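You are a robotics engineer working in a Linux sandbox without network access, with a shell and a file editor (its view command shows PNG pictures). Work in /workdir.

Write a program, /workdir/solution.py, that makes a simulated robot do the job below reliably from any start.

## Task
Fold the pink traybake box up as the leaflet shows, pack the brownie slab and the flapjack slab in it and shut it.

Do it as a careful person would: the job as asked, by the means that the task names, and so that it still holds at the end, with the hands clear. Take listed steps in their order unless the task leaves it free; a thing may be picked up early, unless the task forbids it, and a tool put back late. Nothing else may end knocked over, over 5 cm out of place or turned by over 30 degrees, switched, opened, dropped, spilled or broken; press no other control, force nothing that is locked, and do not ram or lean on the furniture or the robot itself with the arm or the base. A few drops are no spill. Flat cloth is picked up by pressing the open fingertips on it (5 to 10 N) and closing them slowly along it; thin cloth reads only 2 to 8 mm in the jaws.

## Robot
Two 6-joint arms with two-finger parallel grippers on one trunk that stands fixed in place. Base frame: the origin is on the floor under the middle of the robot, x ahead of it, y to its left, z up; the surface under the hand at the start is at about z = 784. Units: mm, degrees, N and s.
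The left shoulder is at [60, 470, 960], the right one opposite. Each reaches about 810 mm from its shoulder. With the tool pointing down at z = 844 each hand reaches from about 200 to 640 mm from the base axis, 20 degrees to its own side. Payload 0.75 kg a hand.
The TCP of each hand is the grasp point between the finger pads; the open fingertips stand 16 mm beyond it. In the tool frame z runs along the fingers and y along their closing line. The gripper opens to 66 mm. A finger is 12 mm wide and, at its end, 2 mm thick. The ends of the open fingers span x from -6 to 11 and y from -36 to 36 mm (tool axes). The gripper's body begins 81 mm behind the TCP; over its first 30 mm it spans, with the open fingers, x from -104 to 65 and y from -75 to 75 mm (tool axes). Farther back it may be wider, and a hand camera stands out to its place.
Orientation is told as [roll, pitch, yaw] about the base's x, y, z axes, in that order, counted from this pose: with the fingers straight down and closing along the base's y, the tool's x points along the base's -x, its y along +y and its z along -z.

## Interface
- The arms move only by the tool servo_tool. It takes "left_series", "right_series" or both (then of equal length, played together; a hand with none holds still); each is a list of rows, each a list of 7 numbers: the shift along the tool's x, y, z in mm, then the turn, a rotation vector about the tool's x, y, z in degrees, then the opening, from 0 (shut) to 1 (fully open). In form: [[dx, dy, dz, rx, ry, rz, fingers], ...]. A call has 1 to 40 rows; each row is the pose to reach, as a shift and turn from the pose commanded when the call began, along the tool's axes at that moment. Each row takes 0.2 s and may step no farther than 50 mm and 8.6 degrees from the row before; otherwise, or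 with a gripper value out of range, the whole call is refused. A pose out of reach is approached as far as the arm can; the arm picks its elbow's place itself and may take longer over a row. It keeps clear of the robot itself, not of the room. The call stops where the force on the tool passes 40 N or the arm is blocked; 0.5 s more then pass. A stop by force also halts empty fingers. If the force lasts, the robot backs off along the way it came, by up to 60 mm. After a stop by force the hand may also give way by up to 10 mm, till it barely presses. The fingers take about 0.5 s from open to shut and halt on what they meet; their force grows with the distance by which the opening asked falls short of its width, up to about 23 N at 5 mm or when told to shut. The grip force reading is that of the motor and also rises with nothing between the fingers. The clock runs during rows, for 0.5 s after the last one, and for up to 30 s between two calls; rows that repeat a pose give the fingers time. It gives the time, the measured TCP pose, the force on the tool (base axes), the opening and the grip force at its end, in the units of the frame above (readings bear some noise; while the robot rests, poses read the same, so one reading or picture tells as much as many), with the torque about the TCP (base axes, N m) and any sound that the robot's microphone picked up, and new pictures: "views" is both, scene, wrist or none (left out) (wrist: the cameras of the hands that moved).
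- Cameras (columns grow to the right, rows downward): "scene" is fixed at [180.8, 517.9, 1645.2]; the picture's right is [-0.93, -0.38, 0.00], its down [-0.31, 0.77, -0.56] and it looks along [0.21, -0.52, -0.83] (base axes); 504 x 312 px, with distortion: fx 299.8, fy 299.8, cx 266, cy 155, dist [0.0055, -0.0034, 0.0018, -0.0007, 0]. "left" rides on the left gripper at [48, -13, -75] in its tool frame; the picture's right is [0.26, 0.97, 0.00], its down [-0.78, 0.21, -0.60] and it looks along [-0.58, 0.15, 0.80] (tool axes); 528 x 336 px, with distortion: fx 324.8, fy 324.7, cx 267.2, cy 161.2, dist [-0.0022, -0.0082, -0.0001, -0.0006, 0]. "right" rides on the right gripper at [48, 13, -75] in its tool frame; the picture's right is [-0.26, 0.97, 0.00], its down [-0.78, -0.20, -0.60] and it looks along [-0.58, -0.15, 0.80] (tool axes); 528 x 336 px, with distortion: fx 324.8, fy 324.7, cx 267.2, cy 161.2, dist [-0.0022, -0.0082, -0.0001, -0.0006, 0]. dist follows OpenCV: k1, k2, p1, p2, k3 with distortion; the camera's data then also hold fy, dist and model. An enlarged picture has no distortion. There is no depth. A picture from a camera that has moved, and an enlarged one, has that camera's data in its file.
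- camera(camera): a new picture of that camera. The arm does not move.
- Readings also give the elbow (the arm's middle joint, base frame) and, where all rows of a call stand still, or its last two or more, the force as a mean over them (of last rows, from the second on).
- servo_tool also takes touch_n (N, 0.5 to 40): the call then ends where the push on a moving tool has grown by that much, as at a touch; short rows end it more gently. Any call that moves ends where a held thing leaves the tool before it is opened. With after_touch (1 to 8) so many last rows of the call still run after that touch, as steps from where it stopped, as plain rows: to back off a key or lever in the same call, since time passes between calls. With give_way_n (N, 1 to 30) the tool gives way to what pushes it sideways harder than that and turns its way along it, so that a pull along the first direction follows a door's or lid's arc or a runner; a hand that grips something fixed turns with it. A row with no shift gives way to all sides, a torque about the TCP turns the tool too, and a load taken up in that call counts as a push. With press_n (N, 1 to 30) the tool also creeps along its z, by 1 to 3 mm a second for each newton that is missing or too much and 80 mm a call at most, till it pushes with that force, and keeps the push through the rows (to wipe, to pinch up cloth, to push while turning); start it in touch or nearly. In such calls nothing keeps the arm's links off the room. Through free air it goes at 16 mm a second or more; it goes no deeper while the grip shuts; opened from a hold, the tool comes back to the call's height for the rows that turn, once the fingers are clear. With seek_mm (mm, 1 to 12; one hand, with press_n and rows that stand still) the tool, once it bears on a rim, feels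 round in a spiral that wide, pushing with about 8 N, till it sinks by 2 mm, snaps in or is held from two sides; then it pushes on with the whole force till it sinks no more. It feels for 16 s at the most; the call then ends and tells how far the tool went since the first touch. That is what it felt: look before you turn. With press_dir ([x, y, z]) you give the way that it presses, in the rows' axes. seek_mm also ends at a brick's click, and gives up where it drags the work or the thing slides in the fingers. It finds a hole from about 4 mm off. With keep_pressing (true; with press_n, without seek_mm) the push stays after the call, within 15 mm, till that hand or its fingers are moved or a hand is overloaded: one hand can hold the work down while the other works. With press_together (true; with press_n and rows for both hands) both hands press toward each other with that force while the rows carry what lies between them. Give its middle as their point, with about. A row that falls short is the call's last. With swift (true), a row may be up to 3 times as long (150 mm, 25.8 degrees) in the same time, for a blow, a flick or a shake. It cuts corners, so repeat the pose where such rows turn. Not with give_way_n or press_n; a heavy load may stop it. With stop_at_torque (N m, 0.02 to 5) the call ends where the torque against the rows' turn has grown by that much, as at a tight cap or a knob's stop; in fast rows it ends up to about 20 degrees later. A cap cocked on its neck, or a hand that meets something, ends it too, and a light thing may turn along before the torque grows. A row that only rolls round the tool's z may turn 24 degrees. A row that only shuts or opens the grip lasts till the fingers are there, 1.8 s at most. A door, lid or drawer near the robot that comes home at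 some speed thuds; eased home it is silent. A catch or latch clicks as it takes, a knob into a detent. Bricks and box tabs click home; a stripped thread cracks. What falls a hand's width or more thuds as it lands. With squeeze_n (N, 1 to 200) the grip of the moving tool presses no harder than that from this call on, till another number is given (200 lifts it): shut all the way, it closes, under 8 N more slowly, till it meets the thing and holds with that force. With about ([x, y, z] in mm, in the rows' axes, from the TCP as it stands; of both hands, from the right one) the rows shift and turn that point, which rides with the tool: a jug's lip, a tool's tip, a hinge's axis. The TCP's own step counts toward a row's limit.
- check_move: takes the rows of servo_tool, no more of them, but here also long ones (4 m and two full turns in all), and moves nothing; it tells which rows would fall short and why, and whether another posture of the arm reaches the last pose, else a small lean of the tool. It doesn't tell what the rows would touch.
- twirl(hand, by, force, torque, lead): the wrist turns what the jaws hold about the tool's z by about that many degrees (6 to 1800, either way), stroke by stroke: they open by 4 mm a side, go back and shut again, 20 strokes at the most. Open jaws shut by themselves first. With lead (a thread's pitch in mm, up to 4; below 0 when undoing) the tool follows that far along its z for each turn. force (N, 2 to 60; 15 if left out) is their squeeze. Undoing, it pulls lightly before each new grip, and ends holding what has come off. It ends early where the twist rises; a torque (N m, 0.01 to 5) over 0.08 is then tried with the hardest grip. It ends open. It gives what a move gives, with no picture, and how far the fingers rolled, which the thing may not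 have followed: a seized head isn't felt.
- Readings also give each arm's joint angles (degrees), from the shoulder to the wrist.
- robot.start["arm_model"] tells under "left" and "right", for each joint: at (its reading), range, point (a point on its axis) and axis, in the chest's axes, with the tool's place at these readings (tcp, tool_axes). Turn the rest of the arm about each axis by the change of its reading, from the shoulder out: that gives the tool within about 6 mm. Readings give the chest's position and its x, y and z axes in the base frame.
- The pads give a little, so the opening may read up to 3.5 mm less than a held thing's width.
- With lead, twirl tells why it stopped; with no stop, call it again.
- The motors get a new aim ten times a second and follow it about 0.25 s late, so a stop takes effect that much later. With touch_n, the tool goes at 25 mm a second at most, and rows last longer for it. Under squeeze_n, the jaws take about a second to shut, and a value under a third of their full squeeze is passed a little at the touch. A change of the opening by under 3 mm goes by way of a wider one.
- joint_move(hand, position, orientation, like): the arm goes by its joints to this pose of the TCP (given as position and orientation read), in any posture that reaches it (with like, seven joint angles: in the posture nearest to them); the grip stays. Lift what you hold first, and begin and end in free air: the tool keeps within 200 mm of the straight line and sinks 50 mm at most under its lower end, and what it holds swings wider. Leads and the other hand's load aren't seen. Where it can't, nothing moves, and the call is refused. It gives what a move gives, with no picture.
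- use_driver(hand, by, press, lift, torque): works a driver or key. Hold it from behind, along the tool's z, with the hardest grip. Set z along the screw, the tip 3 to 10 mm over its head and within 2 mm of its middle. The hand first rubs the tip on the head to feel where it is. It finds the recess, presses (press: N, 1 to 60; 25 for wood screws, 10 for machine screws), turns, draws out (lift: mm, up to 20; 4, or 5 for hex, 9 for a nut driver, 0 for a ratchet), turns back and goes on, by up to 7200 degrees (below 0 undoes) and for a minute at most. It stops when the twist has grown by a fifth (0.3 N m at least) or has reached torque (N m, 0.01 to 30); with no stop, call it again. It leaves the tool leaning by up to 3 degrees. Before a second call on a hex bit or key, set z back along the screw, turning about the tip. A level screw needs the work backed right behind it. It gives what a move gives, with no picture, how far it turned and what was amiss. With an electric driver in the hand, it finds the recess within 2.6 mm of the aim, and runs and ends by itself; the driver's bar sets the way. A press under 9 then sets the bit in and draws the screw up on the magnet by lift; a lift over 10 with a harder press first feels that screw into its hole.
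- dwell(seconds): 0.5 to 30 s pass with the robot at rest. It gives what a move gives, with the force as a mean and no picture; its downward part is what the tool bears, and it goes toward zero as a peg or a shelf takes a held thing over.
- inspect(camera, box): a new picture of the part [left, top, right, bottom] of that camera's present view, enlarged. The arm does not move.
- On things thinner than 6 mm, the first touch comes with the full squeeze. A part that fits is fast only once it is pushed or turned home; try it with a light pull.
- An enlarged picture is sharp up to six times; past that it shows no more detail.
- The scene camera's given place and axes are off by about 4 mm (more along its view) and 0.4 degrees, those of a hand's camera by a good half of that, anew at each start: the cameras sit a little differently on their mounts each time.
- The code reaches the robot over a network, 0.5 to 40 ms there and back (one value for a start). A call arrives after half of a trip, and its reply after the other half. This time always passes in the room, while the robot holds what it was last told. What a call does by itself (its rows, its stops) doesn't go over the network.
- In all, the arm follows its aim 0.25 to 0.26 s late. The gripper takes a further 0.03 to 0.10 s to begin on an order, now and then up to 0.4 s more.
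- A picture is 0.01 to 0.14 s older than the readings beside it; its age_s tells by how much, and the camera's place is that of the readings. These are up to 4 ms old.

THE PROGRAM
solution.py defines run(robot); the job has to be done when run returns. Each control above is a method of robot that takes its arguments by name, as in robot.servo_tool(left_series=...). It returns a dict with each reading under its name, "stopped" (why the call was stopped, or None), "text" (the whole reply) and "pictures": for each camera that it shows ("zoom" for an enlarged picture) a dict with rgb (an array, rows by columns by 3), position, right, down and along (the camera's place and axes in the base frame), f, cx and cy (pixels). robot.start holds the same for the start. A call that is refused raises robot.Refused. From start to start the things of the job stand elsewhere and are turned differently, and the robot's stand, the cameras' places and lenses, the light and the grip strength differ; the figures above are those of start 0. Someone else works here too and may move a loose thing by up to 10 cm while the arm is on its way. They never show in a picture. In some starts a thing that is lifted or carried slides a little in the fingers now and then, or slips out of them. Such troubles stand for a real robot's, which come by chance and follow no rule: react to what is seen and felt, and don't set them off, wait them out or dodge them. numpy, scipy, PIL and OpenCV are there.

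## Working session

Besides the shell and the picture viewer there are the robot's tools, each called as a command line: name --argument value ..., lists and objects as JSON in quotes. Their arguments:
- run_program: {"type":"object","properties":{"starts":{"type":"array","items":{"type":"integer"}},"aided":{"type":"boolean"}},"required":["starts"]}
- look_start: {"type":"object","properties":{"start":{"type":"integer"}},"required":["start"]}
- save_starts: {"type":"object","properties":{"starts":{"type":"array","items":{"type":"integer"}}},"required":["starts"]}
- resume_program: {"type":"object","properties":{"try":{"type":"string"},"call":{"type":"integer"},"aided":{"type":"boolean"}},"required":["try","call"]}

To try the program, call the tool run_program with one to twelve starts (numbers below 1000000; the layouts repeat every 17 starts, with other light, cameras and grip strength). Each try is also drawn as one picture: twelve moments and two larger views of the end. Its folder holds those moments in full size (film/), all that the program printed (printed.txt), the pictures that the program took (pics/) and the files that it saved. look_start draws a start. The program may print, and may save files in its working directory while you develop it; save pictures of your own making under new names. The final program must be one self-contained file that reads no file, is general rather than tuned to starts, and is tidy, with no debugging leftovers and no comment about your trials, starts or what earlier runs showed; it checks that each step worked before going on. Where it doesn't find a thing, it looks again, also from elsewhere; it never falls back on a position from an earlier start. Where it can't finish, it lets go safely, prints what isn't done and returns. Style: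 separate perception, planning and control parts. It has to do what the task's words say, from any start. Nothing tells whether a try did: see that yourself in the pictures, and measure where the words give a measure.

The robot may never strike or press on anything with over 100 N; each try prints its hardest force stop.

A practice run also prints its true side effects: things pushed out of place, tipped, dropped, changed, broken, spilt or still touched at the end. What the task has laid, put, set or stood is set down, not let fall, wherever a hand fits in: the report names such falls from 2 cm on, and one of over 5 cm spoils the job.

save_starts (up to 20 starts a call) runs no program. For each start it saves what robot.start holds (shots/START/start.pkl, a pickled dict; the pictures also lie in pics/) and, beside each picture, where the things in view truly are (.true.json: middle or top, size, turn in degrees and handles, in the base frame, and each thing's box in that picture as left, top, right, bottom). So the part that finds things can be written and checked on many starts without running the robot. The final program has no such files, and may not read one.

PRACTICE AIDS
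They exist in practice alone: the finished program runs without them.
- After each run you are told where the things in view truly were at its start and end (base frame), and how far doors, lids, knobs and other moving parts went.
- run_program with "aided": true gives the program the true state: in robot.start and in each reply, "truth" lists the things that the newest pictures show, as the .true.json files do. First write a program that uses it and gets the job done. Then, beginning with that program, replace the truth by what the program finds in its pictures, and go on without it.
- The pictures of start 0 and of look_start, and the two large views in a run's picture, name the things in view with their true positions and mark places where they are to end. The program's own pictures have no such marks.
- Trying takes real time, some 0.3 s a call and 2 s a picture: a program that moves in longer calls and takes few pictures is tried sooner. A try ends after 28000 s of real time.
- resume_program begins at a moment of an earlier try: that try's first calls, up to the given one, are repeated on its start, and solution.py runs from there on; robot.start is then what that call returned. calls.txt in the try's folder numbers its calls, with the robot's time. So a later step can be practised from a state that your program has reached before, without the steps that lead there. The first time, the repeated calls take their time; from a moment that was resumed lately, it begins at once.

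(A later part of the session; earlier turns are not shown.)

```bash
cd /workdir && sed -n 331,600p src/e_job.py
```

```text
            self.keep_in_place()
            self.hold("left", HOLD_TRAY)
            self.stroke("right", front_raise(self.angles), 8)
            self.angles.update(zip(FRONT, (50, 1, 12)))
            self.look(*FRONT)

        self.ensure("raise the front wall", lambda: self.angles["front wall"] > 35, act)

    def lock_front(self):
        self.bring_to(work_place((70, 115), 112, self.slabs.values()))
        self.ensure("lock the inner wall's tabs", lambda: self.locked, self.lock_tabs, tries=4)

    def lock_tabs(self, attempt):
        self.keep_in_place()
        self.hold("left", HOLD_BACK_WALL)
        if self.angles["front wall"] < 83:
            self.roll_front()
        if self.angles["front wall"] >= 83:
            self.press_tabs_home()
        if self.angles["front wall"] >= 83 and (self.rig.clicks >= 2 or attempt):
            self.fixed = LOCKED
            self.angles.update(LOCKED)

    def roll_front(self):
        """Rolls the inner wall over the ears and starts its tabs in their slots, so that the front wall stays up."""
        start, *path = front_roll(self.angles)
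        self.hover("right", start.shifted(y=-25))
        self.move("right", start.shifted(y=-20), start)
        self.rig.settle("right")
        self.move("right", *path, step=10)
        self.angles.update(zip(FRONT, SPRUNG_OPEN))
        self.rig.clicks = 0
        self.move("right", wall_squeeze(0, 22).shifted(z=5))
        for _ in range(2):
            if self.rig.clicks < 2:
                self.move("right", *[wall_squeeze(-5, 15)] * 2)
                self.move("right", *[wall_squeeze(-5)] * 3)
                self.move("right", *[wall_squeeze(lean).pressing(22) for lean in (-5, -2, 1, 4, 7)])
        self.move("right", wall_squeeze(4, 16).pressing(8), *[wall_squeeze(0).opened(OPEN)] * 3)
        self.rise("right")
        self.look_at_front()

    def press_tabs_home(self):
        self.hover("right", WALL_PRESS)
        self.move("right", WALL_PRESS.shifted(z=5), WALL_PRESS, *[WALL_PRESS.pressing(n) for n in (7, 14, 18, 21, 23, 25)])
        self.rig.wait(2)
        self.move("right", WALL_PRESS.shifted(z=12), WALL_PRESS.shifted(y=-45, z=60).opened(OPEN))
        self.look_at_front()

    def look_at_front(self):
        self.angles.update(dict.fromkeys(FRONT, 90.0))
        if not self.sees("front wall") or self.angles["front wall"] < 83:
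            self.angles.update(zip(FRONT, SPRUNG_OPEN))
            self.hover("right", vantage(-90))
            self.look(*FRONT)

    # ---- packing ----

    def pack(self):
        for name, farthest in zip(SLABS, (115, 85)):
            waiting = [slab for other, slab in self.slabs.items() if not self.packed(other)]
            self.place = work_place((70, farthest), 112, waiting)
            self.ensure(f"pack the {name}", lambda: self.packed(name), lambda _: self.pack_slab(name), tries=6)

    def packed(self, name):
        return name in self.slabs and in_berth(name, self.frame.inverse().times(self.slabs[name]))

    def sight_slab(self, name, expected):
        """Where the right hand's camera shows a lying slab; it should be near where it is expected."""
        picture = self.eyes.hand("right")
        slab = fit_slab(picture, name, expected, 0.45) or find_slab(picture, name)
        if not slab:
            raise Trouble(f"the {name} isn't where it was")
        height = TABLE_Z + CARD * in_tray(self.frame, slab)
        return Frame(vec(*slab.p[:2], height), about_z(expected.yaw + wrap(slab.yaw - expected.yaw, 180)))

    def sight_from_above(self, name, expected, grip):
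        self.hover("right", sighting(grip).placed(self.frame.inverse().times(expected)))
        return self.sight_slab(name, expected)

    def pack_slab(self, name):
        self.slabs.pop(name, None)
        self.bring_to(self.place, 1.4)
        self.make_way("right", 50)
        slab = self.look_around(lambda picture: find_slab(picture, name))
        if not slab:
            raise Trouble(f"the {name} isn't to be seen")
        for _ in range(3):
            carry = slab_carry(slab, self.frame.times(BERTH[name]))
            to_box = carry.margin > 4 or in_tray(self.frame, slab)
            if not to_box:
                carry = slab_fetch(slab, self.frame, self.slabs.values())
            slab = self.sight_from_above(name, carry.frames[0], carry.grip)
            if off_place(slab, carry.frames[0]) < 1.5:
                grip = self.pick_up(name, slab, carry.grip)
                self.set_down(name, grip, None if to_box else carry.frames[-1])
                return

    def pick_up(self, name, slab, grip):
        """Takes a slab in the right hand; gives the hand's pose in the slab's frame."""
        wide, gap = grip.opened(SLAB[0] + 8 if in_tray(self.frame, slab) else OPEN), SLAB[0] - 13
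        self.rig.move(right=[wide.shifted(z=z).placed(slab) for z in (40, 26)])
        self.rig.settle("right")
        seen = self.sight_slab(name, slab)
        if off_place(seen, slab) > 1.5:
            raise Trouble(f"the {name} has been moved")
        self.rig.move(right=[wide.shifted(z=z).placed(seen) for z in (22, 0)], step=12)
        self.rig.grasp("right", gap, self.GENTLE)
        self.check_grip(name)
        return Pose(seen.into(self.rig.arms["right"].tips.p) * (0, 1, 1), grip.R, gap)

    def check_grip(self, name):
        arm = self.rig.arms["right"]
        self.rig.carrying = arm.pose.gap + 3 < arm.width < SLAB[0] + 4
        if not self.rig.carrying:
            raise Trouble(f"the {name} isn't in the jaws")

    def held_at(self, grip):
        return self.rig.arms["right"].tips.times(Frame(grip.p, grip.R).inverse())

    def set_down(self, name, grip, place):
        """Takes the held slab to a place on the table or, with none given, to its berth; failing that, back."""
        start = self.held_at(grip)
        self.look()
        place = place or self.frame.times(BERTH[name])
        for goal in (place, place, Frame(start.p, about_z(start.yaw))):
            try:
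                self.carry(name, grip, goal)
                break
            except Trouble as trouble:
                print(f"Trouble while carrying the {name}: {trouble}")
                self.rig.wait(1.5)
                self.check_grip(name)
        self.rig.release("right", SLAB[0] + 5 - self.rig.arms["right"].width)
        self.slabs[name] = self.sight_from_above(name, goal, grip)
        self.look()

    def carry(self, name, grip, place):
        """Carries the held slab, no higher than need be, looks whether it has slid in the jaws, and lowers it."""
        frames = slab_way(self.held_at(grip), place, self.frame)
        self.rig.move(right=[grip.placed(frame) for frame in frames])
        self.rig.settle("right")
        self.check_grip(name)
        held = self.held_at(grip)
        seen = fit_slab(self.eyes.hand("right"), name, held, 0.3)
        if seen and abs(slid := held.into(seen.p)[1]) > 3:
            grip = grip.shifted(y=-slid)
        self.rig.move(right=[grip.shifted(z=z).placed(place) for z in (frames[-1].p[2] - place.p[2], 24)], step=15)
        self.rig.settle("right")
        self.rig.move(right=[grip.pressing(2.5).placed(place)], step=8)

    # ---- shutting ----

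    def fold_lid_panels(self):
        self.bring_to(Frame.on_table(405, -35, 0))
        for name in ("near wing", "far wing", "flap"):
            self.start_crease(name)
        for side in SIDES:
            self.fold(f"{side} wing", wing_fold, HOLD_LID, 160, 10, good=87)
        self.fold("flap", flap_fold, HOLD_LID, 110, 8, good=52)

    def raise_back(self):
        ears = [f"{side} back ear" for side in SIDES]

        def act(attempt):
            self.keep_in_place()
            self.grip_wall()
            if self.angles["back wall"] < 15:
                self.hover("left", vantage(110))
                self.look(*ears)
                for name in ears:
                    if self.angles[name] < 83 or attempt:
                        self.stroke("left", ear_nudge(name), 0.5)
            if slope("lid", self.angles) < 4:
                self.lift_lid()
            self.stroke("left", back_raise(self.angles), 10)
            self.angles.update(zip(BACK, (42, 9)))
            self.look(*BACK)

        self.ensure("raise the back wall and lid", lambda: self.angles["back wall"] > 33, act)

    def lift_lid(self):
        """Lifts the lid by its flap, so that its edge stays off the table."""
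        path = flap_lift(self.angles)
        start = path[0].opened(40)
        self.hover("left", start.shifted(*(-40 * start.R[:, 2])))
        self.move("left", start.shifted(*(-40 * start.R[:, 2])), start, step=15)
        self.move("left", path[0], path[0])
        self.move("left", *path, step=15)
        self.rig.wait(3)
        self.move("left", *[path[-1].opened(OPEN)] * 3)
        self.angles["lid"] = 8.0
        self.look(*BACK)

    def is_shut(self):
        return slope("lid", self.angles) > 173 and self.angles["back wall"] > 80 and self.angles["flap"] > 40

    def shut(self):
        def act(_):
            self.keep_in_place()
            self.lower_lid()
            self.tuck_flap()
            self.press_lid()

        self.ensure("shut the lid", self.is_shut, act)

    def lower_lid(self):
        brace = front_brace()
        self.rise("right")
        self.rig.swing(right=brace.shifted(y=-25, z=35).placed(self.frame))
        self.move("right", brace.shifted(y=-8))
        start = {"back wall": np.clip(self.angles["back wall"] - 4, 38, 86), "lid": self.angles["lid"]}
        stages = blend(start, {"back wall": 90, "lid": max(20, start["lid"])}, {"lid": 60}, step=8)
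        path = [lid_hold(stage["lid"], stage["back wall"]) for stage in stages]
        self.hover("left", path[0].shifted(y=150, z=100))
        self.move("left", path[0].shifted(y=130, z=100), path[0].shifted(y=60, z=25), path[0])
        self.rig.settle(*HANDS)
        self.move_both(path, [front_brace(max(0, -pose.force[1] - 1)) for pose in path], step=8)
        self.move("right", brace.shifted(y=-12))
        self.angles.update(stages[-1])
        self.sees("lid", "flap")

    def tuck_flap(self):
        lid, flap = slope("lid", self.angles) - 90, self.angles["flap"]
        start = flap_tuck(lid, flap - 22, 0)
        self.move("right", front_brace().shifted(y=-35), start.shifted(y=-40), start)
        self.rig.settle("right")
        steps = np.linspace(0, 1, 7)
        self.move_both([lid_hold(60, brace=3.5 * t) for t in steps],
                       [flap_tuck(lid + t * (62 - lid), flap + t * (110 - flap), 4.5 * t) for t in steps], step=5)
        self.move_both([lid_hold(a, brace=3.5) for a in (65, 70, 75)], [flap_tuck(a, 110, 4.5) for a in (65, 70, 75)], step=5)
        self.move_both([lid_hold(76)] * 2, [flap_tuck(75, 100, 0), flap_tuck(75, 100, 0).shifted(y=-25, z=12)], step=8)

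    def press_lid(self):
        self.move("left", *[lid_hold(a) for a in (80, 85, 90)], lid_hold(90).pressing(6), step=5)
        self.rig.wait(8)
        self.move("left", lid_hold(90).pressing(0), lid_hold(90).pressing(0).shifted(y=6, z=15), step=4)
        self.angles.update(dict.fromkeys(BACK, 90.0))
        self.move("left", self.pose("left").shifted(y=90, z=130))
        self.park("right")
        self.hover("left", vantage(0, 250))
        self.rig.wait(5)
        self.look(*BACK)


def run(robot):
    job = Job(robot)
    stages = [
        ("the box isn't folded up", (job.survey, job.square_up, job.start_creases, job.fold_sides, job.fold_ears,
                                     job.right_sides, job.raise_front, job.lock_front)),
        ("the slabs aren't both packed", (job.pack,)),
        ("the lid isn't shut", (job.fold_lid_panels, job.raise_back, job.shut)),
    ]
    try:
        while stages:
            for step in stages[0][1]:
                step()
            del stages[0]
        print("The box is folded, packed and shut.")
    except (Failure, Trouble) as failure:
        print(f"Not done ({failure}): {', '.join(undone for undone, _ in stages)}.")
    finally:
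        job.back_off()
```

```bash
cd /workdir && cat mk.py && cat dev/x1.py && cat dev/harness.py && cat oo.sh && ls && ls runs 2>/dev/null | tail -20
```

```text
"""mk.py EXP.py [RUN STEP] : build a dev solution.py (optionally resuming after STEP of RUN)"""
import sys,glob,pickle,base64,zlib,numpy as np
s=''.join(open(f).read() for f in sorted(glob.glob('/workdir/src/*.py')))+open('/workdir/dev/harness.py').read()
if len(sys.argv)>2:
    r=sys.argv[2].split('_')+['*']; d=glob.glob('/workdir/runs/%03d_start%s'%(int(r[0]),r[1]))[0]; c=pickle.load(open(d+'/ckpt.pkl','rb'))[sys.argv[3]]
    s+='BLOB=%r\n'%base64.b64encode(zlib.compress(pickle.dumps(c))); print('resume',d.split('/')[-1],'call',c[0])
open('/workdir/solution.py','w').write(s+open(sys.argv[1]).read()); compile(s,'s','exec')
USE_TRUTH = False


# ---------------- dev harness ----------------
from scipy.optimize import least_squares
import pickle, base64, zlib, sys, traceback
np.set_printoptions(precision=1, suppress=True, linewidth=200)
LOG = []; CKPT = {}
def freeze(x):
    if isinstance(x, Proxy): return ('@robot',)
    if isinstance(x, tuple) and hasattr(x, '_fields'): return ('@nt', type(x).__name__, [freeze(v) for v in x])
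    if isinstance(x, dict): return {k: freeze(v) for k, v in x.items() if k not in ('pictures', 'truth')}
    if isinstance(x, list): return [freeze(v) for v in x]
    if type(x).__name__ in globals() and hasattr(x, '__dict__'): return ('@ob', type(x).__name__, freeze(x.__dict__))
    return x
def thaw(x, robot):
    if isinstance(x, tuple) and x and isinstance(x[0], str):
        if x[0] == '@robot': return robot
        if x[0] == '@nt': return globals()[x[1]](*[thaw(v, robot) for v in x[2]])
        if x[0] == '@ob':
            o = object.__new__(globals()[x[1]]); o.__dict__.update(thaw(x[2], robot)); return o
    if isinstance(x, dict): return {k: thaw(v, robot) for k, v in x.items()}
    if isinstance(x, list): return [thaw(v, robot) for v in x]
    return x
def tname(n): return n.replace('pink traybake box ', '').replace('pink traybake box', 'base').replace('left', 'near').replace('right', 'far').replace('lid ', '')
def short(n): return ''.join(w[0] for w in n.split()).upper() if n not in ('flap', 'front wall') else n[:2].upper()
CENTRE = {'base': (0, 0), 'near front ear': (-111, -102.7), 'far front ear': (111, -102.7), 'near back ear': (-111, 102.6), 'far back ear': (111, 102.6), 'inner wall': (0, -171.8), 'wall top': (0, -139.1), 'front wall': (0, -106.2), 'near side': (-111.1, 0), 'far side': (111.1, 0), 'near wing': (-99.4, 210.7), 'far wing': (99.4, 210.7), 'back wall': (0, 106.2), 'lid': (0, 207.3), 'flap': (0, 303.5)}
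def true_state(truth, old):
    T = {tname(t['name']): t for t in truth}
    ang = {n: T[n]['now'] if n in T and 'now' in T[n] else old.get(n, 0.) for n in PANELS if n != 'base'}
    F = panel_frames(ang); ns = [n for n in CENTRE if n in T]
    if len(ns) < 3: return None, ang, T
    a = np.array([complex(*F[n].out([*CENTRE[n], 1.4])[:2]) for n in ns]); b = np.array([complex(*T[n]['centre'][:2]) for n in ns])
    r = np.sum((b - b.mean()) * np.conj(a - a.mean())); r /= abs(r); c = b.mean() - r * a.mean()
    x = [c.real, c.imag, np.degrees(np.angle(r))]
    miss = [n for n in ang if n not in T and any(PANELS[m].parent == n or PANELS.get(PANELS[m].parent or 'base').parent == n for m in ns)]
    if miss:
        def res(v):
            F = panel_frames({**ang, **dict(zip(miss, v[3:]))}); B = Frame.on_table(*v[:3])
            return np.r_[np.concatenate([B.out(F[n].out([*CENTRE[n], 1.4])) - T[n]['centre'] for n in ns]), 0.01 * (v[3:] - [ang[n] for n in miss])]
        x = least_squares(res, x + [ang[n] for n in miss]).x; ang.update(zip(miss, x[3:]))
    return Frame.on_table(*x[:3]), ang, T
def pose_text(f): return '(%.0f %.0f %.1f)' % (*f.p[:2], f.yaw)
class Proxy:
    def __init__(s, robot, n): s._r = robot; s.n = n; s.start = robot.start; s.Refused = robot.Refused; s.job = None; s.tag = ''; s.truth = {}
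    def __getattr__(s, name):
        def call(**kw):
            r = getattr(s._r, name)(**kw); s.n += 1
            if name not in ('camera', 'inspect'): s.truth = {}
            s.truth.update({t['name']: t for t in r.get('truth') or [] if r.get('pictures')})
            LOG.append({'n': s.n, 'tag': s.tag, 'call': name, 'kw': kw, 'r': dict(r), 'at': where()})
            if r.get('heard'): print('  SOUND', s.n, r['heard'])
            if r.get('stopped') or 'out of reach' in r.get('text', ''): print('  STOP', s.n, where(), [l[:110] for l in r['text'].split('\n') if 'reach' in l or 'stopped' in l])
            return r
        return call
def where(): return '/'.join([f.name for f in traceback.extract_stack() if f.name in vars(Job) or f.name in ('stroke', 'hold', 'grip_wall', 'hover', 'rise', 'back_off', 'settle')][-3:])
def truth_now(job):
    tr = list(job.rig.robot.truth.values())
    if not tr: return None, None, {}
    box, ang, T = true_state(tr, job.__dict__.setdefault('true_angles', {})); job.true_angles = ang
    return box and job.__dict__.get('gauge', Frame(np.zeros(3), np.eye(3))).times(box), ang, T
def peek(job):
    old = dict(job.__dict__.get('true_angles', {})); job.eyes.scene(job.frame.out(box_corners(job.angles))); box, ang, T = truth_now(job)
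    if box: print('  %d peek %s %s' % (job.rig.robot.n, pose_text(box), ' '.join('%s=%.0f' % (short(n), a) for n, a in ang.items() if abs(a - old.get(n, 0)) > 1)))
_follow = follow; JOB = []
def follow(box, pictures, changed):
    frames = [p.frame for p in pictures]; r = _follow(box, pictures, changed)
    if not JOB or 'find_blank' in where(): return r
    job = JOB[0]; old = dict(job.__dict__.get('true_angles', {})); tb, ang, T = truth_now(job); n = job.rig.robot.n
    LOG[-1]['look'] = freeze(dict(box=box, frames=frames, changed=changed, true=(tb and Box(tb, ang)), got=r and r.box))
    if not r: print('  %d LOST' % n); return Fit(Box(tb, {c: ang[c] if c in T else box.angles[c] for c in CREASES}), 0, 0, 0) if USE_TRUTH and tb else r
    f, a = r.box; sd = dict(zip(CREASES, np.sqrt(np.diag(r.covariance))[3:])); o = ''
    if tb:
        e = np.r_[(f.p - tb.p)[:2], wrap(f.yaw - tb.yaw)]
        if np.abs(e * (1, 1, 2)).max() > 2.5: o += ' ERR%s' % e
        for c in CREASES:
            if c in changed[-1:] or abs(ang[c] - old.get(c, 0)) > 3 or (abs(a[c] - ang[c]) > 5 and c not in job.fixed and c in T and (c in changed or abs(a[c] - box.angles[c]) > 2)):
                o += ' %s=%.0f%s' % (short(c), ang[c], '' if c in T else '?') + ('(%+.0f~%.0f)' % (a[c] - ang[c], sd[c]) if abs(a[c] - ang[c]) > 2.5 and c not in job.fixed else '')
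    else: o += ''.join(' %s=%.0f~%.0f' % (short(c), a[c], sd[c]) for c in CREASES if c in changed or abs(a[c] - box.angles[c]) > 4)
    if r.matched.sum() < 0.65 * r.shown.sum(): o += ' poor%d/%d' % (r.matched.sum(), r.shown.sum())
    if off_place(f, job.__dict__.get('told', Frame.on_table(0, 0, 0))) > 0.5: o = ' ' + pose_text(f) + o; job.told = f
    if o: print('  %d %s%s' % (n, where().split('/')[-1][:8], o))
    if USE_TRUTH and tb: r = r._replace(box=Box(f if np.abs(e * (1, 1, 2)).max() < 4 else tb, {c: ang[c] if c in T and abs(ang[c] - a[c]) > 4 else a[c] for c in CREASES}))
    return r
_calibrate = calibrate
def calibrate(views, blanks, models):
    m, b, v = _calibrate(views, blanks, models)
    if JOB:
        job = JOB[0]; job.__dict__.pop('gauge', None); tb = truth_now(job)[0]
        if tb: job.gauge = b[-1].frame.times(tb.inverse())
        print('  cal %d+%d/%d' % (*[sum(x.hand == h for x in v) for h in HANDS], len(views)), pose_text(b[-1].frame), tb and np.r_[(b[-1].frame.p - tb.p)[:2], b[-1].frame.yaw - tb.yaw])
        LOG[-1]['cal'] = freeze(dict(models=m, blanks=b))
    return m, b, v
_fit_slab = fit_slab
def fit_slab(picture, name, slab, least=0.4):
    f = _fit_slab(picture, name, slab, least)
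    if JOB:
        job = JOB[0]; t = job.rig.robot.truth.get(name + ' slab'); LOG[-1]['slab'] = freeze(dict(frame=picture.frame, name=name, slab=slab, got=f))
        o = 'none' if not f else pose_text(job.frame.inverse().times(f))
        if t and f:
            g = job.gauge.times(Frame(np.array(t['centre']) - 9 * EZ, about_z(t['yaw'] - 90))); e = np.r_[f.p - g.p, wrap(f.yaw - g.yaw, 180)]
            if np.abs(e).max() > 2.5 or t.get('tilt', 0) > 3: o += ' ERR%s tilt %s' % (e, t.get('tilt'))
            elif 'set_down' not in where(): return f
        print('  %d %s %s %s' % (job.rig.robot.n, where().split('/')[-1][:8], name[0], o))
    return f
_move = Rig.move
TRACE = []
def noisy_move(rig, left=None, right=None, **k):
    n = max(len(left or []), len(right or [])); job = JOB[0]
    if n > 1 and not DRY and where().split('/')[-1] in TRACE and 'swing' not in {f.name for f in traceback.extract_stack()}:
        for i in range(n):
            _move(rig, left and [left[min(i, len(left) - 1)]], right and [right[min(i, len(right) - 1)]], **k)
            for h, p in zip(HANDS, (left, right)):
                a = rig.arms[h]
                if p: print('  %s%s e%s' % (h[0], job.frame.into(a.tips.p).round().astype(int), ((a.tips.p - a.pose.p) @ job.frame.R).round().astype(int)), end='')
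            peek(job)
        return
    _move(rig, left, right, **k)
    if DRY: return
    LOG[-1]['arms'] = {h: dict(p=job.frame.into(a.tips.p), e=(a.tips.p - a.pose.p) @ job.frame.R, F=a.pose.force @ job.frame.R, w=a.width) for (h, a), p in zip(rig.arms.items(), (left, right)) if p}
    for h, a in LOG[-1]['arms'].items():
        if np.abs(a['e']).max() > VERBOSE and a['p'][2] < 140: print('  %d %s %s %s err %s w%.0f' % (rig.robot.n, where().split('/')[-1][:8], h[0], a['p'].round().astype(int), a['e'].round().astype(int), a['w']))
Rig.move = noisy_move
USE_TRUTH = False; DRY = False; VERBOSE = 12; BLOB = None
ALL = 'survey square_up start_creases fold_sides fold_ears right_sides raise_front lock_front pack fold_lid_panels raise_back shut back_off'.split(); STEPS = ALL
def run(robot):
    so = sys.stdout
    if not DRY: sys.stdout = open('out.txt', 'w', 1)
    try:
        if BLOB:
            n, st = pickle.loads(zlib.decompress(base64.b64decode(BLOB))); rb = Proxy(robot, n); job = thaw(st, rb); job.eyes.rig = job.rig
            if 'fixed' not in job.__dict__: job.fixed = LOCKED if job.__dict__.pop('locked') else {}; job.angles.update(job.fixed)
        else:
            rb = Proxy(robot, 0); job = Job(rb)
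        JOB[:] = [job]
        for step in STEPS:
            name = step if isinstance(step, str) else step.__name__; rb.tag = name
            print('==', name, rb.n, 't%.0f' % job.rig.reply['clock'])
            getattr(job, step)() if isinstance(step, str) else step(job)
            if not DRY: v = job.views; job.views = []; CKPT[name] = (rb.n, freeze(job)); job.views = v
        print('== end', rb.n, 't%.0f' % job.rig.reply['clock'])
    except Exception as e:
        print('EXC', repr(e), [(f.name, f.lineno) for f in traceback.extract_tb(e.__traceback__)][1:])
        if not DRY: peek(job)
    finally:
        if not DRY: pickle.dump(LOG, open('log.pkl', 'wb')); pickle.dump(CKPT, open('ckpt.pkl', 'wb')); sys.stdout.close(); sys.stdout = so
# oo.sh RUN [grep -v pattern] : compact outputs of all starts of a run
for d in /workdir/runs/$(printf %03d $1)_start*; do echo "## $(basename $d)"; python3 - $d/out.txt "${2:-}" "${3:-}" <<'P'
import sys,re
s=open(sys.argv[1]).read()
if sys.argv[2]: s=s[s.find('== '+sys.argv[2]):] if '== '+sys.argv[2] in s else ''
if sys.argv[3] and '== '+sys.argv[3] in s: s=s[:s.find('== '+sys.argv[3])]
s=re.sub(r"STOP (\d+) \S*/(\w+) \['stopped in row \d+ \((\w)\w+ hand\): (.{0,32}).*",r'STOP \1 \2 \3 \4',s)
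s=re.sub(r'== (\w{1,9})\w* (\d+) t\d+',r'=\1',s).replace('Trouble while trying to','TROUBLE').replace('check_cr ','').replace('the held thing left the tool; th','left')
s=re.sub(r'\n +',' |',s); s=re.sub(r'\n=',' =',s); s=re.sub(r' +',' ',s); s=re.sub(r'\.0\b','',s).replace('[ ','[').replace(', ',' ')
print(s.strip())
P
done
G.py
__pycache__
ar.py
cl.py
design.py
dev
dry.py
ed.py
ev.py
geo.py
keep
lk.py
lv.py
mk.py
mk.sh
mont.py
o.sh
oo.sh
pics
pn.py
pv.py
runs
sc.py
se.py
shots
sl.py
slabs.pkl
solution.py
src
src_v1
st.py
start0
sv.py
049_start47
049_start49
050_start51
050_start53
050_start54
050_start55
050_start58
050_start61
050_start62
050_start67
051_start43
052_start43
053_start43
054_start43
055_start43
056_start43
057_start43
058_start43
059_start43
060_start43
```

```bash
cd /workdir && df -h . | tail -1 && du -sh runs && nproc && python3 mk.py dev/x1.py && python3 dry.py 3 2>&1 | tail -20
```

```text
/dev/vda        252G  5.6G   76G   7% /
4.0G	runs
2
   fold_sides/fold/stroke hands=5
   fold_sides/fold/stroke hands=5
   fold_sides/fold/stroke hands=6
   fold_sides/fold/stroke hands=6
   fold_sides/fold/stroke l.leaflet=-1
   fold/stroke/settle l.leaflet=-1
   fold_sides/fold/stroke l.leaflet=-5
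== fold_ears 0 t442
   fold_ears/fold/stroke hands=11 l:NS=1
   fold_ears/fold/stroke l:NS=1
   fold_ears/fold/stroke l:FS=2
   fold_ears/fold/stroke l:FS=2
== right_sides 0 t566
== raise_front 0 t587
== lock_front 0 t618
   lock_front/lock_tabs/roll_front r:NFE=1
   lock_front/lock_tabs/roll_front r:NFE=1
   lock_front/lock_tabs/roll_front r:NFE=1
   lock_front/lock_tabs/roll_front r:NFE=1
EXC Failure("couldn't lock the inner wall's tabs") [('lock_front', 1720), ('ensure', 1406)]
```

run_program --starts '[69,73,74,76,77,80,81,82,83,68,71,79]' --aided true

```text
start 69: the program ran to its end; ended at 1112 s after 583 calls; force stops 0; side effects: none; picture: runs/061_start69/film.png
truly, at the start (base frame, mm): pink traybake box middle [423.0, 185.0, 785.0], turned -28.0 degrees; brownie slab middle [377.0, -137.0, 793.0], turned -18.0 degrees; pink traybake box inside top [424.0, 186.0, 787.0], turned -28.0 degrees; flapjack slab middle [548.0, -92.0, 793.0], turned 26.0 degrees; pink traybake box left side middle [325.0, 237.0, 785.0], turned to -0.0 degrees (shut 90.0, open 0.0); pink traybake box left front ear middle [277.0, 146.0, 785.0], turned to -0.0 degrees (shut 90.0, open 0.0); pink traybake box front wall middle [374.0, 91.0, 785.0], turned to -0.0 degrees (shut 90.0, open 0.0); pink traybake box left back ear middle [373.0, 327.0, 785.0], turned to 0.0 degrees (shut 90.0, open 0.0); pink traybake box back wall middle [473.0, 279.0, 785.0], turned to -0.0 degrees (shut 90.0, open 0.0); pink traybake box wall top middle [358.0, 62.0, 785.0], turned to -0.0 degrees (shut 90.0, open 0.0); pink traybake box inner wall middle [343.0, 33.0, 785.0], turned to -0.0 degrees (shut 90.0, open 0.0); pink traybake box right side middle [522.0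, 133.0, 785.0], turned to -0.0 degrees (shut 90.0, open 0.0); pink traybake box right front ear middle [474.0, 43.0, 785.0], turned to -0.0 degrees (shut 90.0, open 0.0); pink traybake box right back ear middle [569.0, 224.0, 785.0], turned to 0.0 degrees (shut 90.0, open 0.0); pink traybake box left lid wing middle [433.0, 418.0, 785.0], turned to 0.0 degrees (shut 90.0, open 0.0); pink traybake box lid middle [520.0, 368.0, 785.0], turned to 0.0 degrees (shut 90.0, open 0.0)
truly, at the end (base frame, mm): pink traybake box middle [401.0, -31.0, 785.0], turned -1.0 degrees; pink traybake box wall top middle [400.0, -105.0, 844.0], turned to 92.2 degrees (shut 90.0, open 0.0); pink traybake box front wall middle [400.0, -108.0, 815.0], turned to 89.5 degrees (shut 90.0, open 0.0); pink traybake box inner wall middle [400.0, -101.0, 815.0], turned to 87.1 degrees (shut 90.0, open 0.0); pink traybake box lid flap middle [400.0, -97.0, 813.0], turned to 85.3 degrees (shut 90.0, open 0.0); bundled apron middle [418.0, 802.0, 844.0], turned -82.0 degrees; pink traybake box back wall middle [402.0, 46.0, 815.0], turned to 88.0 degrees (shut 90.0, open 0.0); bundled apron middle [420.0, 815.0, 806.0], turned -90.0 degrees
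truly, parts that move: pink traybake box left side turns from 90 (shut) to 0 (open) degrees: -0 at the start, -0 to 148.6 on the way, 89.7 at the end; pink traybake box left front ear turns from 90 (shut) to 0 (open) degrees: -0 at the start, -35.1 to 145 on the way, 89.6 at the end; pink traybake box front wall turns from 90 (shut) to 0 (open) degrees: -0 at the start, -0.2 to 90.4 on the way, 89.5 at the end; pink traybake box left back ear turns from 90 (shut) to 0 (open) degrees: 0 at the start, -35 to 147.2 on the way, 89.5 at the end; pink traybake box back wall turns from 90 (shut) to 0 (open) degrees: -0 at the start, -0.2 to 90.4 on the way, 88 at the end; pink traybake box wall top turns from 90 (shut) to 0 (open) degrees: -0 at the start, -0 to 97.7 on the way, 92.2 at the end; pink traybake box inner wall turns from 90 (shut) to 0 (open) degrees: -0 at the start, -0 to 99 on the way, 87.1 at the end; pink traybake box right side turns from 90 (shut) to 0 (open) degrees: -0 at the start, -0 to 146.9 on the way, 89.7 at the end

start 73: the program ran to its end; ended at 895 s after 509 calls; force stops 0; side effects: none; picture: runs/061_start73/film.png
truly, at the start (base frame, mm): pink traybake box middle [383.0, 44.0, 785.0], turned -20.0 degrees; brownie slab middle [400.0, -236.0, 793.0], turned 171.0 degrees; pink traybake box inside top [384.0, 45.0, 787.0], turned -20.0 degrees; flapjack slab middle [558.0, -186.0, 793.0], turned -142.0 degrees; pink traybake box left side middle [279.0, 82.0, 785.0], turned to -0.0 degrees (shut 90.0, open 0.0); pink traybake box back wall middle [420.0, 144.0, 785.0], turned to -0.0 degrees (shut 90.0, open 0.0); pink traybake box left back ear middle [314.0, 178.0, 785.0], turned to 0.0 degrees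 (shut 90.0, open 0.0); pink traybake box left front ear middle [244.0, -15.0, 785.0], turned to -0.0 degrees (shut 90.0, open 0.0); pink traybake box front wall middle [347.0, -56.0, 785.0], turned to -0.0 degrees (shut 90.0, open 0.0); pink traybake box right side middle [488.0, 6.0, 785.0], turned to -0.0 degrees (shut 90.0, open 0.0); pink traybake box wall top middle [336.0, -87.0, 785.0], turned to -0.0 degrees (shut 90.0, open 0.0); pink traybake box right back ear middle [523.0, 102.0, 785.0], turned to 0.0 degrees (shut 90.0, open 0.0); pink traybake box lid middle [454.0, 239.0, 785.0], turned to 0.0 degrees (shut 90.0, open 0.0); pink traybake box left lid wing middle [362.0, 276.0, 785.0], turned to 0.0 degrees (shut 90.0, open 0.0); pink traybake box inner wall middle [325.0, -118.0, 785.0], turned to 0.0 degrees (shut 90.0, open 0.0); pink traybake box right front ear middle [453.0, -91.0, 785.0], turned to -0.0 degrees (shut 90.0, open 0.0)
truly, at the end (base frame, mm): pink traybake box middle [412.0, 118.0, 785.0], turned 1.0 degrees; brownie slab middle [380.0, 113.0, 796.0], turned 89.0 degrees; pink traybake box inside top [412.0, 119.0, 787.0], turned 1.0 degrees; flapjack slab middle [437.0, 115.0, 796.0], turned -90.0 degrees; pink traybake box left side middle [329.0, 117.0, 815.0], turned to 88.1 degrees (shut 90.0, open 0.0); pink traybake box left back ear middle [358.0, 193.0, 816.0], turned to 85.0 degrees (shut 90.0, open 0.0); pink traybake box inner wall middle [413.0, 18.0, 846.0], turned to 71.0 degrees (shut 90.0, open 0.0); pink traybake box left front ear middle [360.0, 41.0, 816.0], turned to 84.2 degrees (shut 90.0, open 0.0); pink traybake box right back ear middle [464.0, 195.0, 816.0], turned to 84.4 degrees (shut 90.0, open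 0.0); pink traybake box wall top middle [413.0, -5.0, 827.0], turned to 34.7 degrees (shut 90.0, open 0.0); pink traybake box back wall middle [410.0, 224.0, 785.0], turned to 0.0 degrees (shut 90.0, open 0.0); pink traybake box front wall middle [413.0, 18.0, 804.0], turned to 40.2 degrees (shut 90.0, open 0.0); pink traybake box right front ear middle [466.0, 44.0, 816.0], turned to 86.7 degrees (shut 90.0, open 0.0); pink traybake box right side middle [495.0, 119.0, 815.0], turned to 87.2 degrees (shut 90.0, open 0.0); pink traybake box left lid wing middle [310.0, 327.0, 785.0], turned to 0.6 degrees (shut 90.0, open 0.0); pink traybake box lid middle [409.0, 325.0, 785.0], turned to -0.0 degrees (shut 90.0, open 0.0)
truly, parts that move: pink traybake box left side turns from 90 (shut) to 0 (open) degrees: -0 at the start, -0 to 147.4 on the way, 88.1 at the end; pink traybake box back wall turns from 90 (shut) to 0 (open) degrees: -0 at the start, -1.4 to 3.2 on the way, 0 at the end; pink traybake box left back ear turns from 90 (shut) to 0 (open) degrees: 0 at the start, -29.7 to 146 on the way, 85 at the end; pink traybake box left front ear turns from 90 (shut) to 0 (open) degrees: -0 at the start, -29.8 to 143 on the way, 84.2 at the end; pink traybake box front wall turns from 90 (shut) to 0 (open) degrees: -0 at the start, -0.2 to 90.5 on the way, 40.2 at the end; pink traybake box right side turns from 90 (shut) to 0 (open) degrees: -0 at the start, -0 to 145.6 on the way, 87.2 at the end; pink traybake box wall top turns from 90 (shut) to 0 (open) degrees: -0 at the start, -0.2 to 65.3 on the way, 34.7 at the end; pink traybake box right back ear turns from 90 (shut) to 0 (open) degrees: 0 at the start, -25.6 to 144.4 on the way, 84.4 at the end

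start 74: the program ran to its end; ended at 330 s after 200 calls; force stops 0; side effects: none; picture: runs/061_start74/film.png
truly, at the start (base frame, mm): pink traybake box middle [369.0, 133.0, 785.0], turned -10.0 degrees; brownie slab middle [342.0, -185.0, 793.0], turned 34.0 degrees; pink traybake box inside top [370.0, 134.0, 787.0], turned -10.0 degrees; flapjack slab middle [477.0, -157.0, 793.0], turned -172.0 degrees; pink traybake box left side middle [260.0, 152.0, 785.0], turned to -0.0 degrees (shut 90.0, open 0.0); pink traybake box front wall middle [351.0, 28.0, 785.0], turned to -0.0 degrees (shut 90.0, open 0.0); pink traybake box left front ear middle [242.0, 51.0, 785.0], turned to -0.0 degrees (shut 90.0, open 0.0); pink traybake box wall top middle [345.0, -4.0, 785.0], turned to -0.0 degrees (shut 90.0, open 0.0); pink traybake box back wall middle [388.0, 237.0, 785.0], turned to -0.0 degrees (shut 90.0, open 0.0); pink traybake box right side middle [479.0, 113.0, 785.0], turned to -0.0 degrees (shut 90.0, open 0.0); pink traybake box left back ear middle [278.0, 253.0, 785.0], turned to 0.0 degrees (shut 90.0, open 0.0); pink traybake box inner wall middle [339.0, -36.0, 785.0], turned to -0.0 degrees (shut 90.0, open 0.0); pink traybake box right front ear middle [461.0, 12.0, 785.0], turned to -0.0 degrees (shut 90.0, open 0.0); pink traybake box right back ear middle [497.0, 214.0, 785.0], turned to 0.0 degrees (shut 90.0, open 0.0); pink traybake box lid middle [406.0, 337.0, 785.0], turned to 0.0 degrees (shut 90.0, open 0.0); pink traybake box left lid wing middle [308.0, 357.0, 785.0], turned to 0.0 degrees (shut 90.0, open 0.0)
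truly, at the end (base frame, mm): pink traybake box middle [369.0, 133.0, 785.0], turned -10.0 degrees; brownie slab middle [342.0, -185.0, 793.0], turned 34.0 degrees; pink traybake box inside top [370.0, 134.0, 787.0], turned -10.0 degrees; flapjack slab middle [477.0, -157.0, 793.0], turned -172.0 degrees; pink traybake box lid flap middle [423.0, 431.0, 785.0], turned to 0.0 degrees (shut 90.0, open 0.0); pink traybake box left lid wing middle [308.0, 357.0, 785.0], turned to 0.0 degrees (shut 90.0, open 0.0); pink traybake box lid middle [406.0, 337.0, 785.0], turned to 0.0 degrees (shut 90.0, open 0.0); pink traybake box left back ear middle [278.0, 253.0, 785.0], turned to 0.0 degrees (shut 90.0, open 0.0); pink traybake box right lid wing middle [504.0, 323.0, 785.0], turned to 0.0 degrees (shut 90.0, open 0.0); pink traybake box back wall middle [388.0, 237.0, 785.0], turned to -0.0 degrees (shut 90.0, open 0.0); pink traybake box right back ear middle [497.0, 214.0, 785.0], turned to 0.0 degrees (shut 90.0, open 0.0); pink traybake box left side middle [260.0, 152.0, 785.0], turned to -0.0 degrees (shut 90.0, open 0.0); bundled apron middle [418.0, 752.0, 844.0], turned -82.0 degrees; bundled apron middle [420.0, 765.0, 806.0], turned -90.0 degrees; pink traybake box right side middle [479.0, 113.0, 785.0], turned to -0.0 degrees (shut 90.0, open 0.0)
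truly, parts that move: pink traybake box left side turns from 90 (shut) to 0 (open) degrees: -0 at the start, -0 to -0 on the way, -0 at the end; pink traybake box front wall turns from 90 (shut) to 0 (open) degrees: -0 at the start, -0 to -0 on the way, -0 at the end; pink traybake box left front ear turns from 90 (shut) to 0 (open) degrees: -0 at the start, -0 to -0 on the way, -0 at the end; pink traybake box wall top turns from 90 (shut) to 0 (open) degrees: -0 at the start, -0 to -0 on the way, -0 at the end; pink traybake box back wall turns from 90 (shut) to 0 (open) degrees: -0 at the start, -0 to -0 on the way, -0 at the end; pink traybake box right side turns from 90 (shut) to 0 (open) degrees: -0 at the start, -0 to -0 on the way, -0 at the end; pink traybake box left back ear turns from 90 (shut) to 0 (open) degrees: 0 at the start, 0 to 0 on the way, 0 at the end; pink traybake box inner wall turns from 90 (shut) to 0 (open) degrees: -0 at the start, -0 to -0 on the way, -0 at the end

start 76: the program ran to its end; ended at 1171 s after 603 calls; force stops 0; side effects: none; picture: runs/061_start76/film.png
truly, at the start (base frame, mm): pink traybake box middle [370.0, 143.0, 785.0], turned -6.0 degrees; brownie slab middle [328.0, -135.0, 793.0], turned 177.0 degrees; pink traybake box inside top [370.0, 145.0, 787.0], turned -6.0 degrees; flapjack slab middle [547.0, -148.0, 793.0], turned 0.0 degrees; pink traybake box left side middle [259.0, 155.0, 785.0], turned to -0.0 degrees (shut 90.0, open 0.0); pink traybake box back wall middle [381.0, 249.0, 785.0], turned to -0.0 degrees (shut 90.0, open 0.0); pink traybake box left back ear middle [270.0, 257.0, 785.0], turned to 0.0 degrees (shut 90.0, open 0.0); pink traybake box left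 front ear middle [248.0, 53.0, 785.0], turned to -0.0 degrees (shut 90.0, open 0.0); pink traybake box front wall middle [358.0, 38.0, 785.0], turned to -0.0 degrees (shut 90.0, open 0.0); pink traybake box wall top middle [355.0, 5.0, 785.0], turned to -0.0 degrees (shut 90.0, open 0.0); pink traybake box right side middle [480.0, 132.0, 785.0], turned to -0.0 degrees (shut 90.0, open 0.0); pink traybake box right back ear middle [491.0, 234.0, 785.0], turned to 0.0 degrees (shut 90.0, open 0.0); pink traybake box inner wall middle [351.0, -27.0, 785.0], turned to 0.0 degrees (shut 90.0, open 0.0); pink traybake box lid middle [392.0, 350.0, 785.0], turned to 0.0 degrees (shut 90.0, open 0.0); pink traybake box left lid wing middle [293.0, 364.0, 785.0], turned to 0.0 degrees (shut 90.0, open 0.0); pink traybake box right front ear middle [469.0, 30.0, 785.0], turned to -0.0 degrees (shut 90.0, open 0.0)
truly, at the end (base frame, mm): pink traybake box wall top middle [398.0, -111.0, 844.0], turned to 92.2 degrees (shut 90.0, open 0.0); pink traybake box front wall middle [398.0, -115.0, 815.0], turned to 89.5 degrees (shut 90.0, open 0.0); pink traybake box inner wall middle [398.0, -108.0, 815.0], turned to 87.1 degrees (shut 90.0, open 0.0); pink traybake box lid flap middle [398.0, -103.0, 813.0], turned to 85.2 degrees (shut 90.0, open 0.0); bundled apron middle [418.0, 802.0, 844.0], turned -82.0 degrees; pink traybake box back wall middle [399.0, 40.0, 815.0], turned to 88.0 degrees (shut 90.0, open 0.0); bundled apron middle [420.0, 815.0, 806.0], turned -90.0 degrees; pink traybake box lid middle [399.0, -31.0, 841.0], turned to 94.6 degrees (shut 90.0, open 0.0); pink traybake box left side middle [317.0, -38.0, 815.0], turned to 89.7 degrees (shut 90.0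, open 0.0)
truly, parts that move: pink traybake box left side turns from 90 (shut) to 0 (open) degrees: -0 at the start, -0 to 147.2 on the way, 89.7 at the end; pink traybake box back wall turns from 90 (shut) to 0 (open) degrees: -0 at the start, -0.4 to 90.4 on the way, 88 at the end; pink traybake box left back ear turns from 90 (shut) to 0 (open) degrees: 0 at the start, -28.6 to 144.1 on the way, 89.5 at the end; pink traybake box left front ear turns from 90 (shut) to 0 (open) degrees: -0 at the start, -28.6 to 146.3 on the way, 89.6 at the end; pink traybake box front wall turns from 90 (shut) to 0 (open) degrees: -0 at the start, -0.2 to 90.5 on the way, 89.5 at the end; pink traybake box wall top turns from 90 (shut) to 0 (open) degrees: -0 at the start, -0 to 97.3 on the way, 92.2 at the end; pink traybake box right side turns from 90 (shut) to 0 (open) degrees: -0 at the start, -0 to 147.1 on the way, 89.7 at the end; pink traybake box right back ear turns from 90 (shut) to 0 (open) degrees: 0 at the start, -27.9 to 147.4 on the way, 89.5 at the end

start 77: the program ran to its end; ended at 1118 s after 577 calls; force stops 0; side effects: none; picture: runs/061_start77/film.png
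truly, at the start (base frame, mm): pink traybake box middle [421.0, 159.0, 785.0], turned -17.0 degrees; brownie slab middle [415.0, -131.0, 793.0], turned 153.0 degrees; pink traybake box inside top [421.0, 161.0, 787.0], turned -17.0 degrees; flapjack slab middle [616.0, -102.0, 793.0], turned -138.0 degrees; pink traybake box left side middle [315.0, 192.0, 785.0], turned to -0.0 degrees (shut 90.0, open 0.0); pink traybake box left front ear middle [285.0, 93.0, 785.0], turned to -0.0 degrees (shut 90.0, open 0.0); pink traybake box left back ear middle [345.0, 290.0, 785.0], turned to 0.0 degrees (shut 90.0, open 0.0); pink traybake box front wall middle [390.0, 58.0, 785.0], turned to -0.0 degrees (shut 90.0, open 0.0); pink traybake box wall top middle [380.0, 26.0, 785.0], turned to -0.0 degrees (shut 90.0, open 0.0); pink traybake box back wall middle [452.0, 261.0, 785.0], turned to -0.0 degrees (shut 90.0, open 0.0); pink traybake box inner wall middle [371.0, -5.0, 785.0], turned to -0.0 degrees (shut 90.0, open 0.0); pink traybake box right side middle [527.0, 127.0, 785.0], turned to -0.0 degrees (shut 90.0, open 0.0); pink traybake box right front ear middle [497.0, 29.0, 785.0], turned to -0.0 degrees (shut 90.0, open 0.0); pink traybake box left lid wing middle [387.0, 390.0, 785.0], turned to 0.0 degrees (shut 90.0, open 0.0); pink traybake box right back ear middle [557.0, 225.0, 785.0], turned to 0.0 degrees (shut 90.0, open 0.0); pink traybake box lid middle [481.0, 358.0, 785.0], turned to 0.0 degrees (shut 90.0, open 0.0)
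truly, at the end (base frame, mm): pink traybake box wall top middle [403.0, -108.0, 844.0], turned to 92.6 degrees (shut 90.0, open 0.0); pink traybake box front wall middle [403.0, -112.0, 815.0], turned to 89.5 degrees (shut 90.0, open 0.0); pink traybake box inner wall middle [404.0, -105.0, 815.0], turned to 86.7 degrees (shut 90.0, open 0.0); pink traybake box lid flap middle [404.0, -100.0, 813.0], turned to 85.3 degrees (shut 90.0, open 0.0); bundled apron middle [418.0, 802.0, 844.0], turned -82.0 degrees; bundled apron middle [420.0, 815.0, 806.0], turned -90.0 degrees; pink traybake box back wall middle [404.0, 43.0, 815.0], turned to 88.0 degrees (shut 90.0, open 0.0); pink traybake box lid middle [404.0, -28.0, 841.0], turned to 94.5 degrees (shut 90.0, open 0.0); pink traybake box left side middle [322.0, -34.0, 815.0], turned to 89.7 degrees (shut 90.0, open 0.0)
truly, parts that move: pink traybake box left side turns from 90 (shut) to 0 (open) degrees: -0 at the start, -0 to 147 on the way, 89.7 at the end; pink traybake box left front ear turns from 90 (shut) to 0 (open) degrees: -0 at the start, -28 to 142.6 on the way, 89.6 at the end; pink traybake box left back ear turns from 90 (shut) to 0 (open) degrees: 0 at the start, -27.9 to 145.6 on the way, 89.5 at the end; pink traybake box front wall turns from 90 (shut) to 0 (open) degrees: -0 at the start, -0.2 to 90.4 on the way, 89.5 at the end; pink traybake box wall top turns from 90 (shut) to 0 (open) degrees: -0 at the start, -0 to 94.6 on the way, 92.6 at the end; pink traybake box back wall turns from 90 (shut) to 0 (open) degrees: -0 at the start, -0.4 to 90.4 on the way, 88 at the end; pink traybake box inner wall turns from 90 (shut) to 0 (open) degrees: -0 at the start, -0 to 100.2 on the way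, 86.7 at the end; pink traybake box right side turns from 90 (shut) to 0 (open) degrees: -0 at the start, -0 to 146.4 on the way, 89.7 at the end

start 80: the program ran to its end; ended at 1133 s after 588 calls; force stops 0; side effects: none; picture: runs/061_start80/film.png
truly, at the start (base frame, mm): pink traybake box middle [472.0, 204.0, 785.0], turned 31.0 degrees; brownie slab middle [359.0, -60.0, 793.0], turned 11.0 degrees; pink traybake box inside top [471.0, 206.0, 787.0], turned 31.0 degrees; flapjack slab middle [492.0, -80.0, 793.0], turned 17.0 degrees; pink traybake box left front ear middle [431.0, 59.0, 785.0], turned to -0.0 degrees (shut 90.0, open 0.0); pink traybake box left back ear middle [324.0, 234.0, 785.0], turned to 0.0 degrees (shut 90.0, open 0.0); pink traybake box left side middle [377.0, 147.0, 785.0], turned to -0.0 degrees (shut 90.0, open 0.0); pink traybake box back wall middle [417.0, 295.0, 785.0], turned to -0.0 degrees (shut 90.0, open 0.0); pink traybake box left lid wing middle [278.0, 333.0, 785.0], turned to 0.0 degrees (shut 90.0, open 0.0); pink traybake box inner wall middle [562.0, 58.0, 785.0], turned to -0.0 degrees (shut 90.0, open 0.0); pink traybake box wall top middle [545.0, 86.0, 785.0], turned to -0.0 degrees (shut 90.0, open 0.0); pink traybake box lid middle [365.0, 382.0, 785.0], turned to 0.0 degrees (shut 90.0, open 0.0); pink traybake box front wall middle [528.0, 114.0, 785.0], turned to -0.0 degrees (shut 90.0, open 0.0); pink traybake box right back ear middle [514.0, 350.0, 785.0], turned to 0.0 degrees (shut 90.0, open 0.0); pink traybake box right side middle [567.0, 262.0, 785.0], turned to -0.0 degrees (shut 90.0, open 0.0); pink traybake box right lid wing middle [448.0, 436.0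, 785.0], turned to 0.0 degrees (shut 90.0, open 0.0)
truly, at the end (base frame, mm): pink traybake box middle [408.0, -30.0, 785.0], turned 0.0 degrees; pink traybake box wall top middle [408.0, -103.0, 844.0], turned to 91.0 degrees (shut 90.0, open 0.0); pink traybake box front wall middle [408.0, -106.0, 815.0], turned to 89.5 degrees (shut 90.0, open 0.0); pink traybake box inner wall middle [408.0, -99.0, 815.0], turned to 88.3 degrees (shut 90.0, open 0.0); pink traybake box lid flap middle [408.0, -95.0, 814.0], turned to 86.0 degrees (shut 90.0, open 0.0); pink traybake box left back ear middle [355.0, 43.0, 815.0], turned to 89.5 degrees (shut 90.0, open 0.0); pink traybake box back wall middle [407.0, 48.0, 815.0], turned to 88.0 degrees (shut 90.0, open 0.0); pink traybake box lid middle [408.0, -23.0, 842.0], turned to 93.9 degrees (shut 90.0, open 0.0); pink traybake box left side middle [326.0, -30.0, 815.0], turned to 89.6 degrees (shut 90.0, open 0.0)
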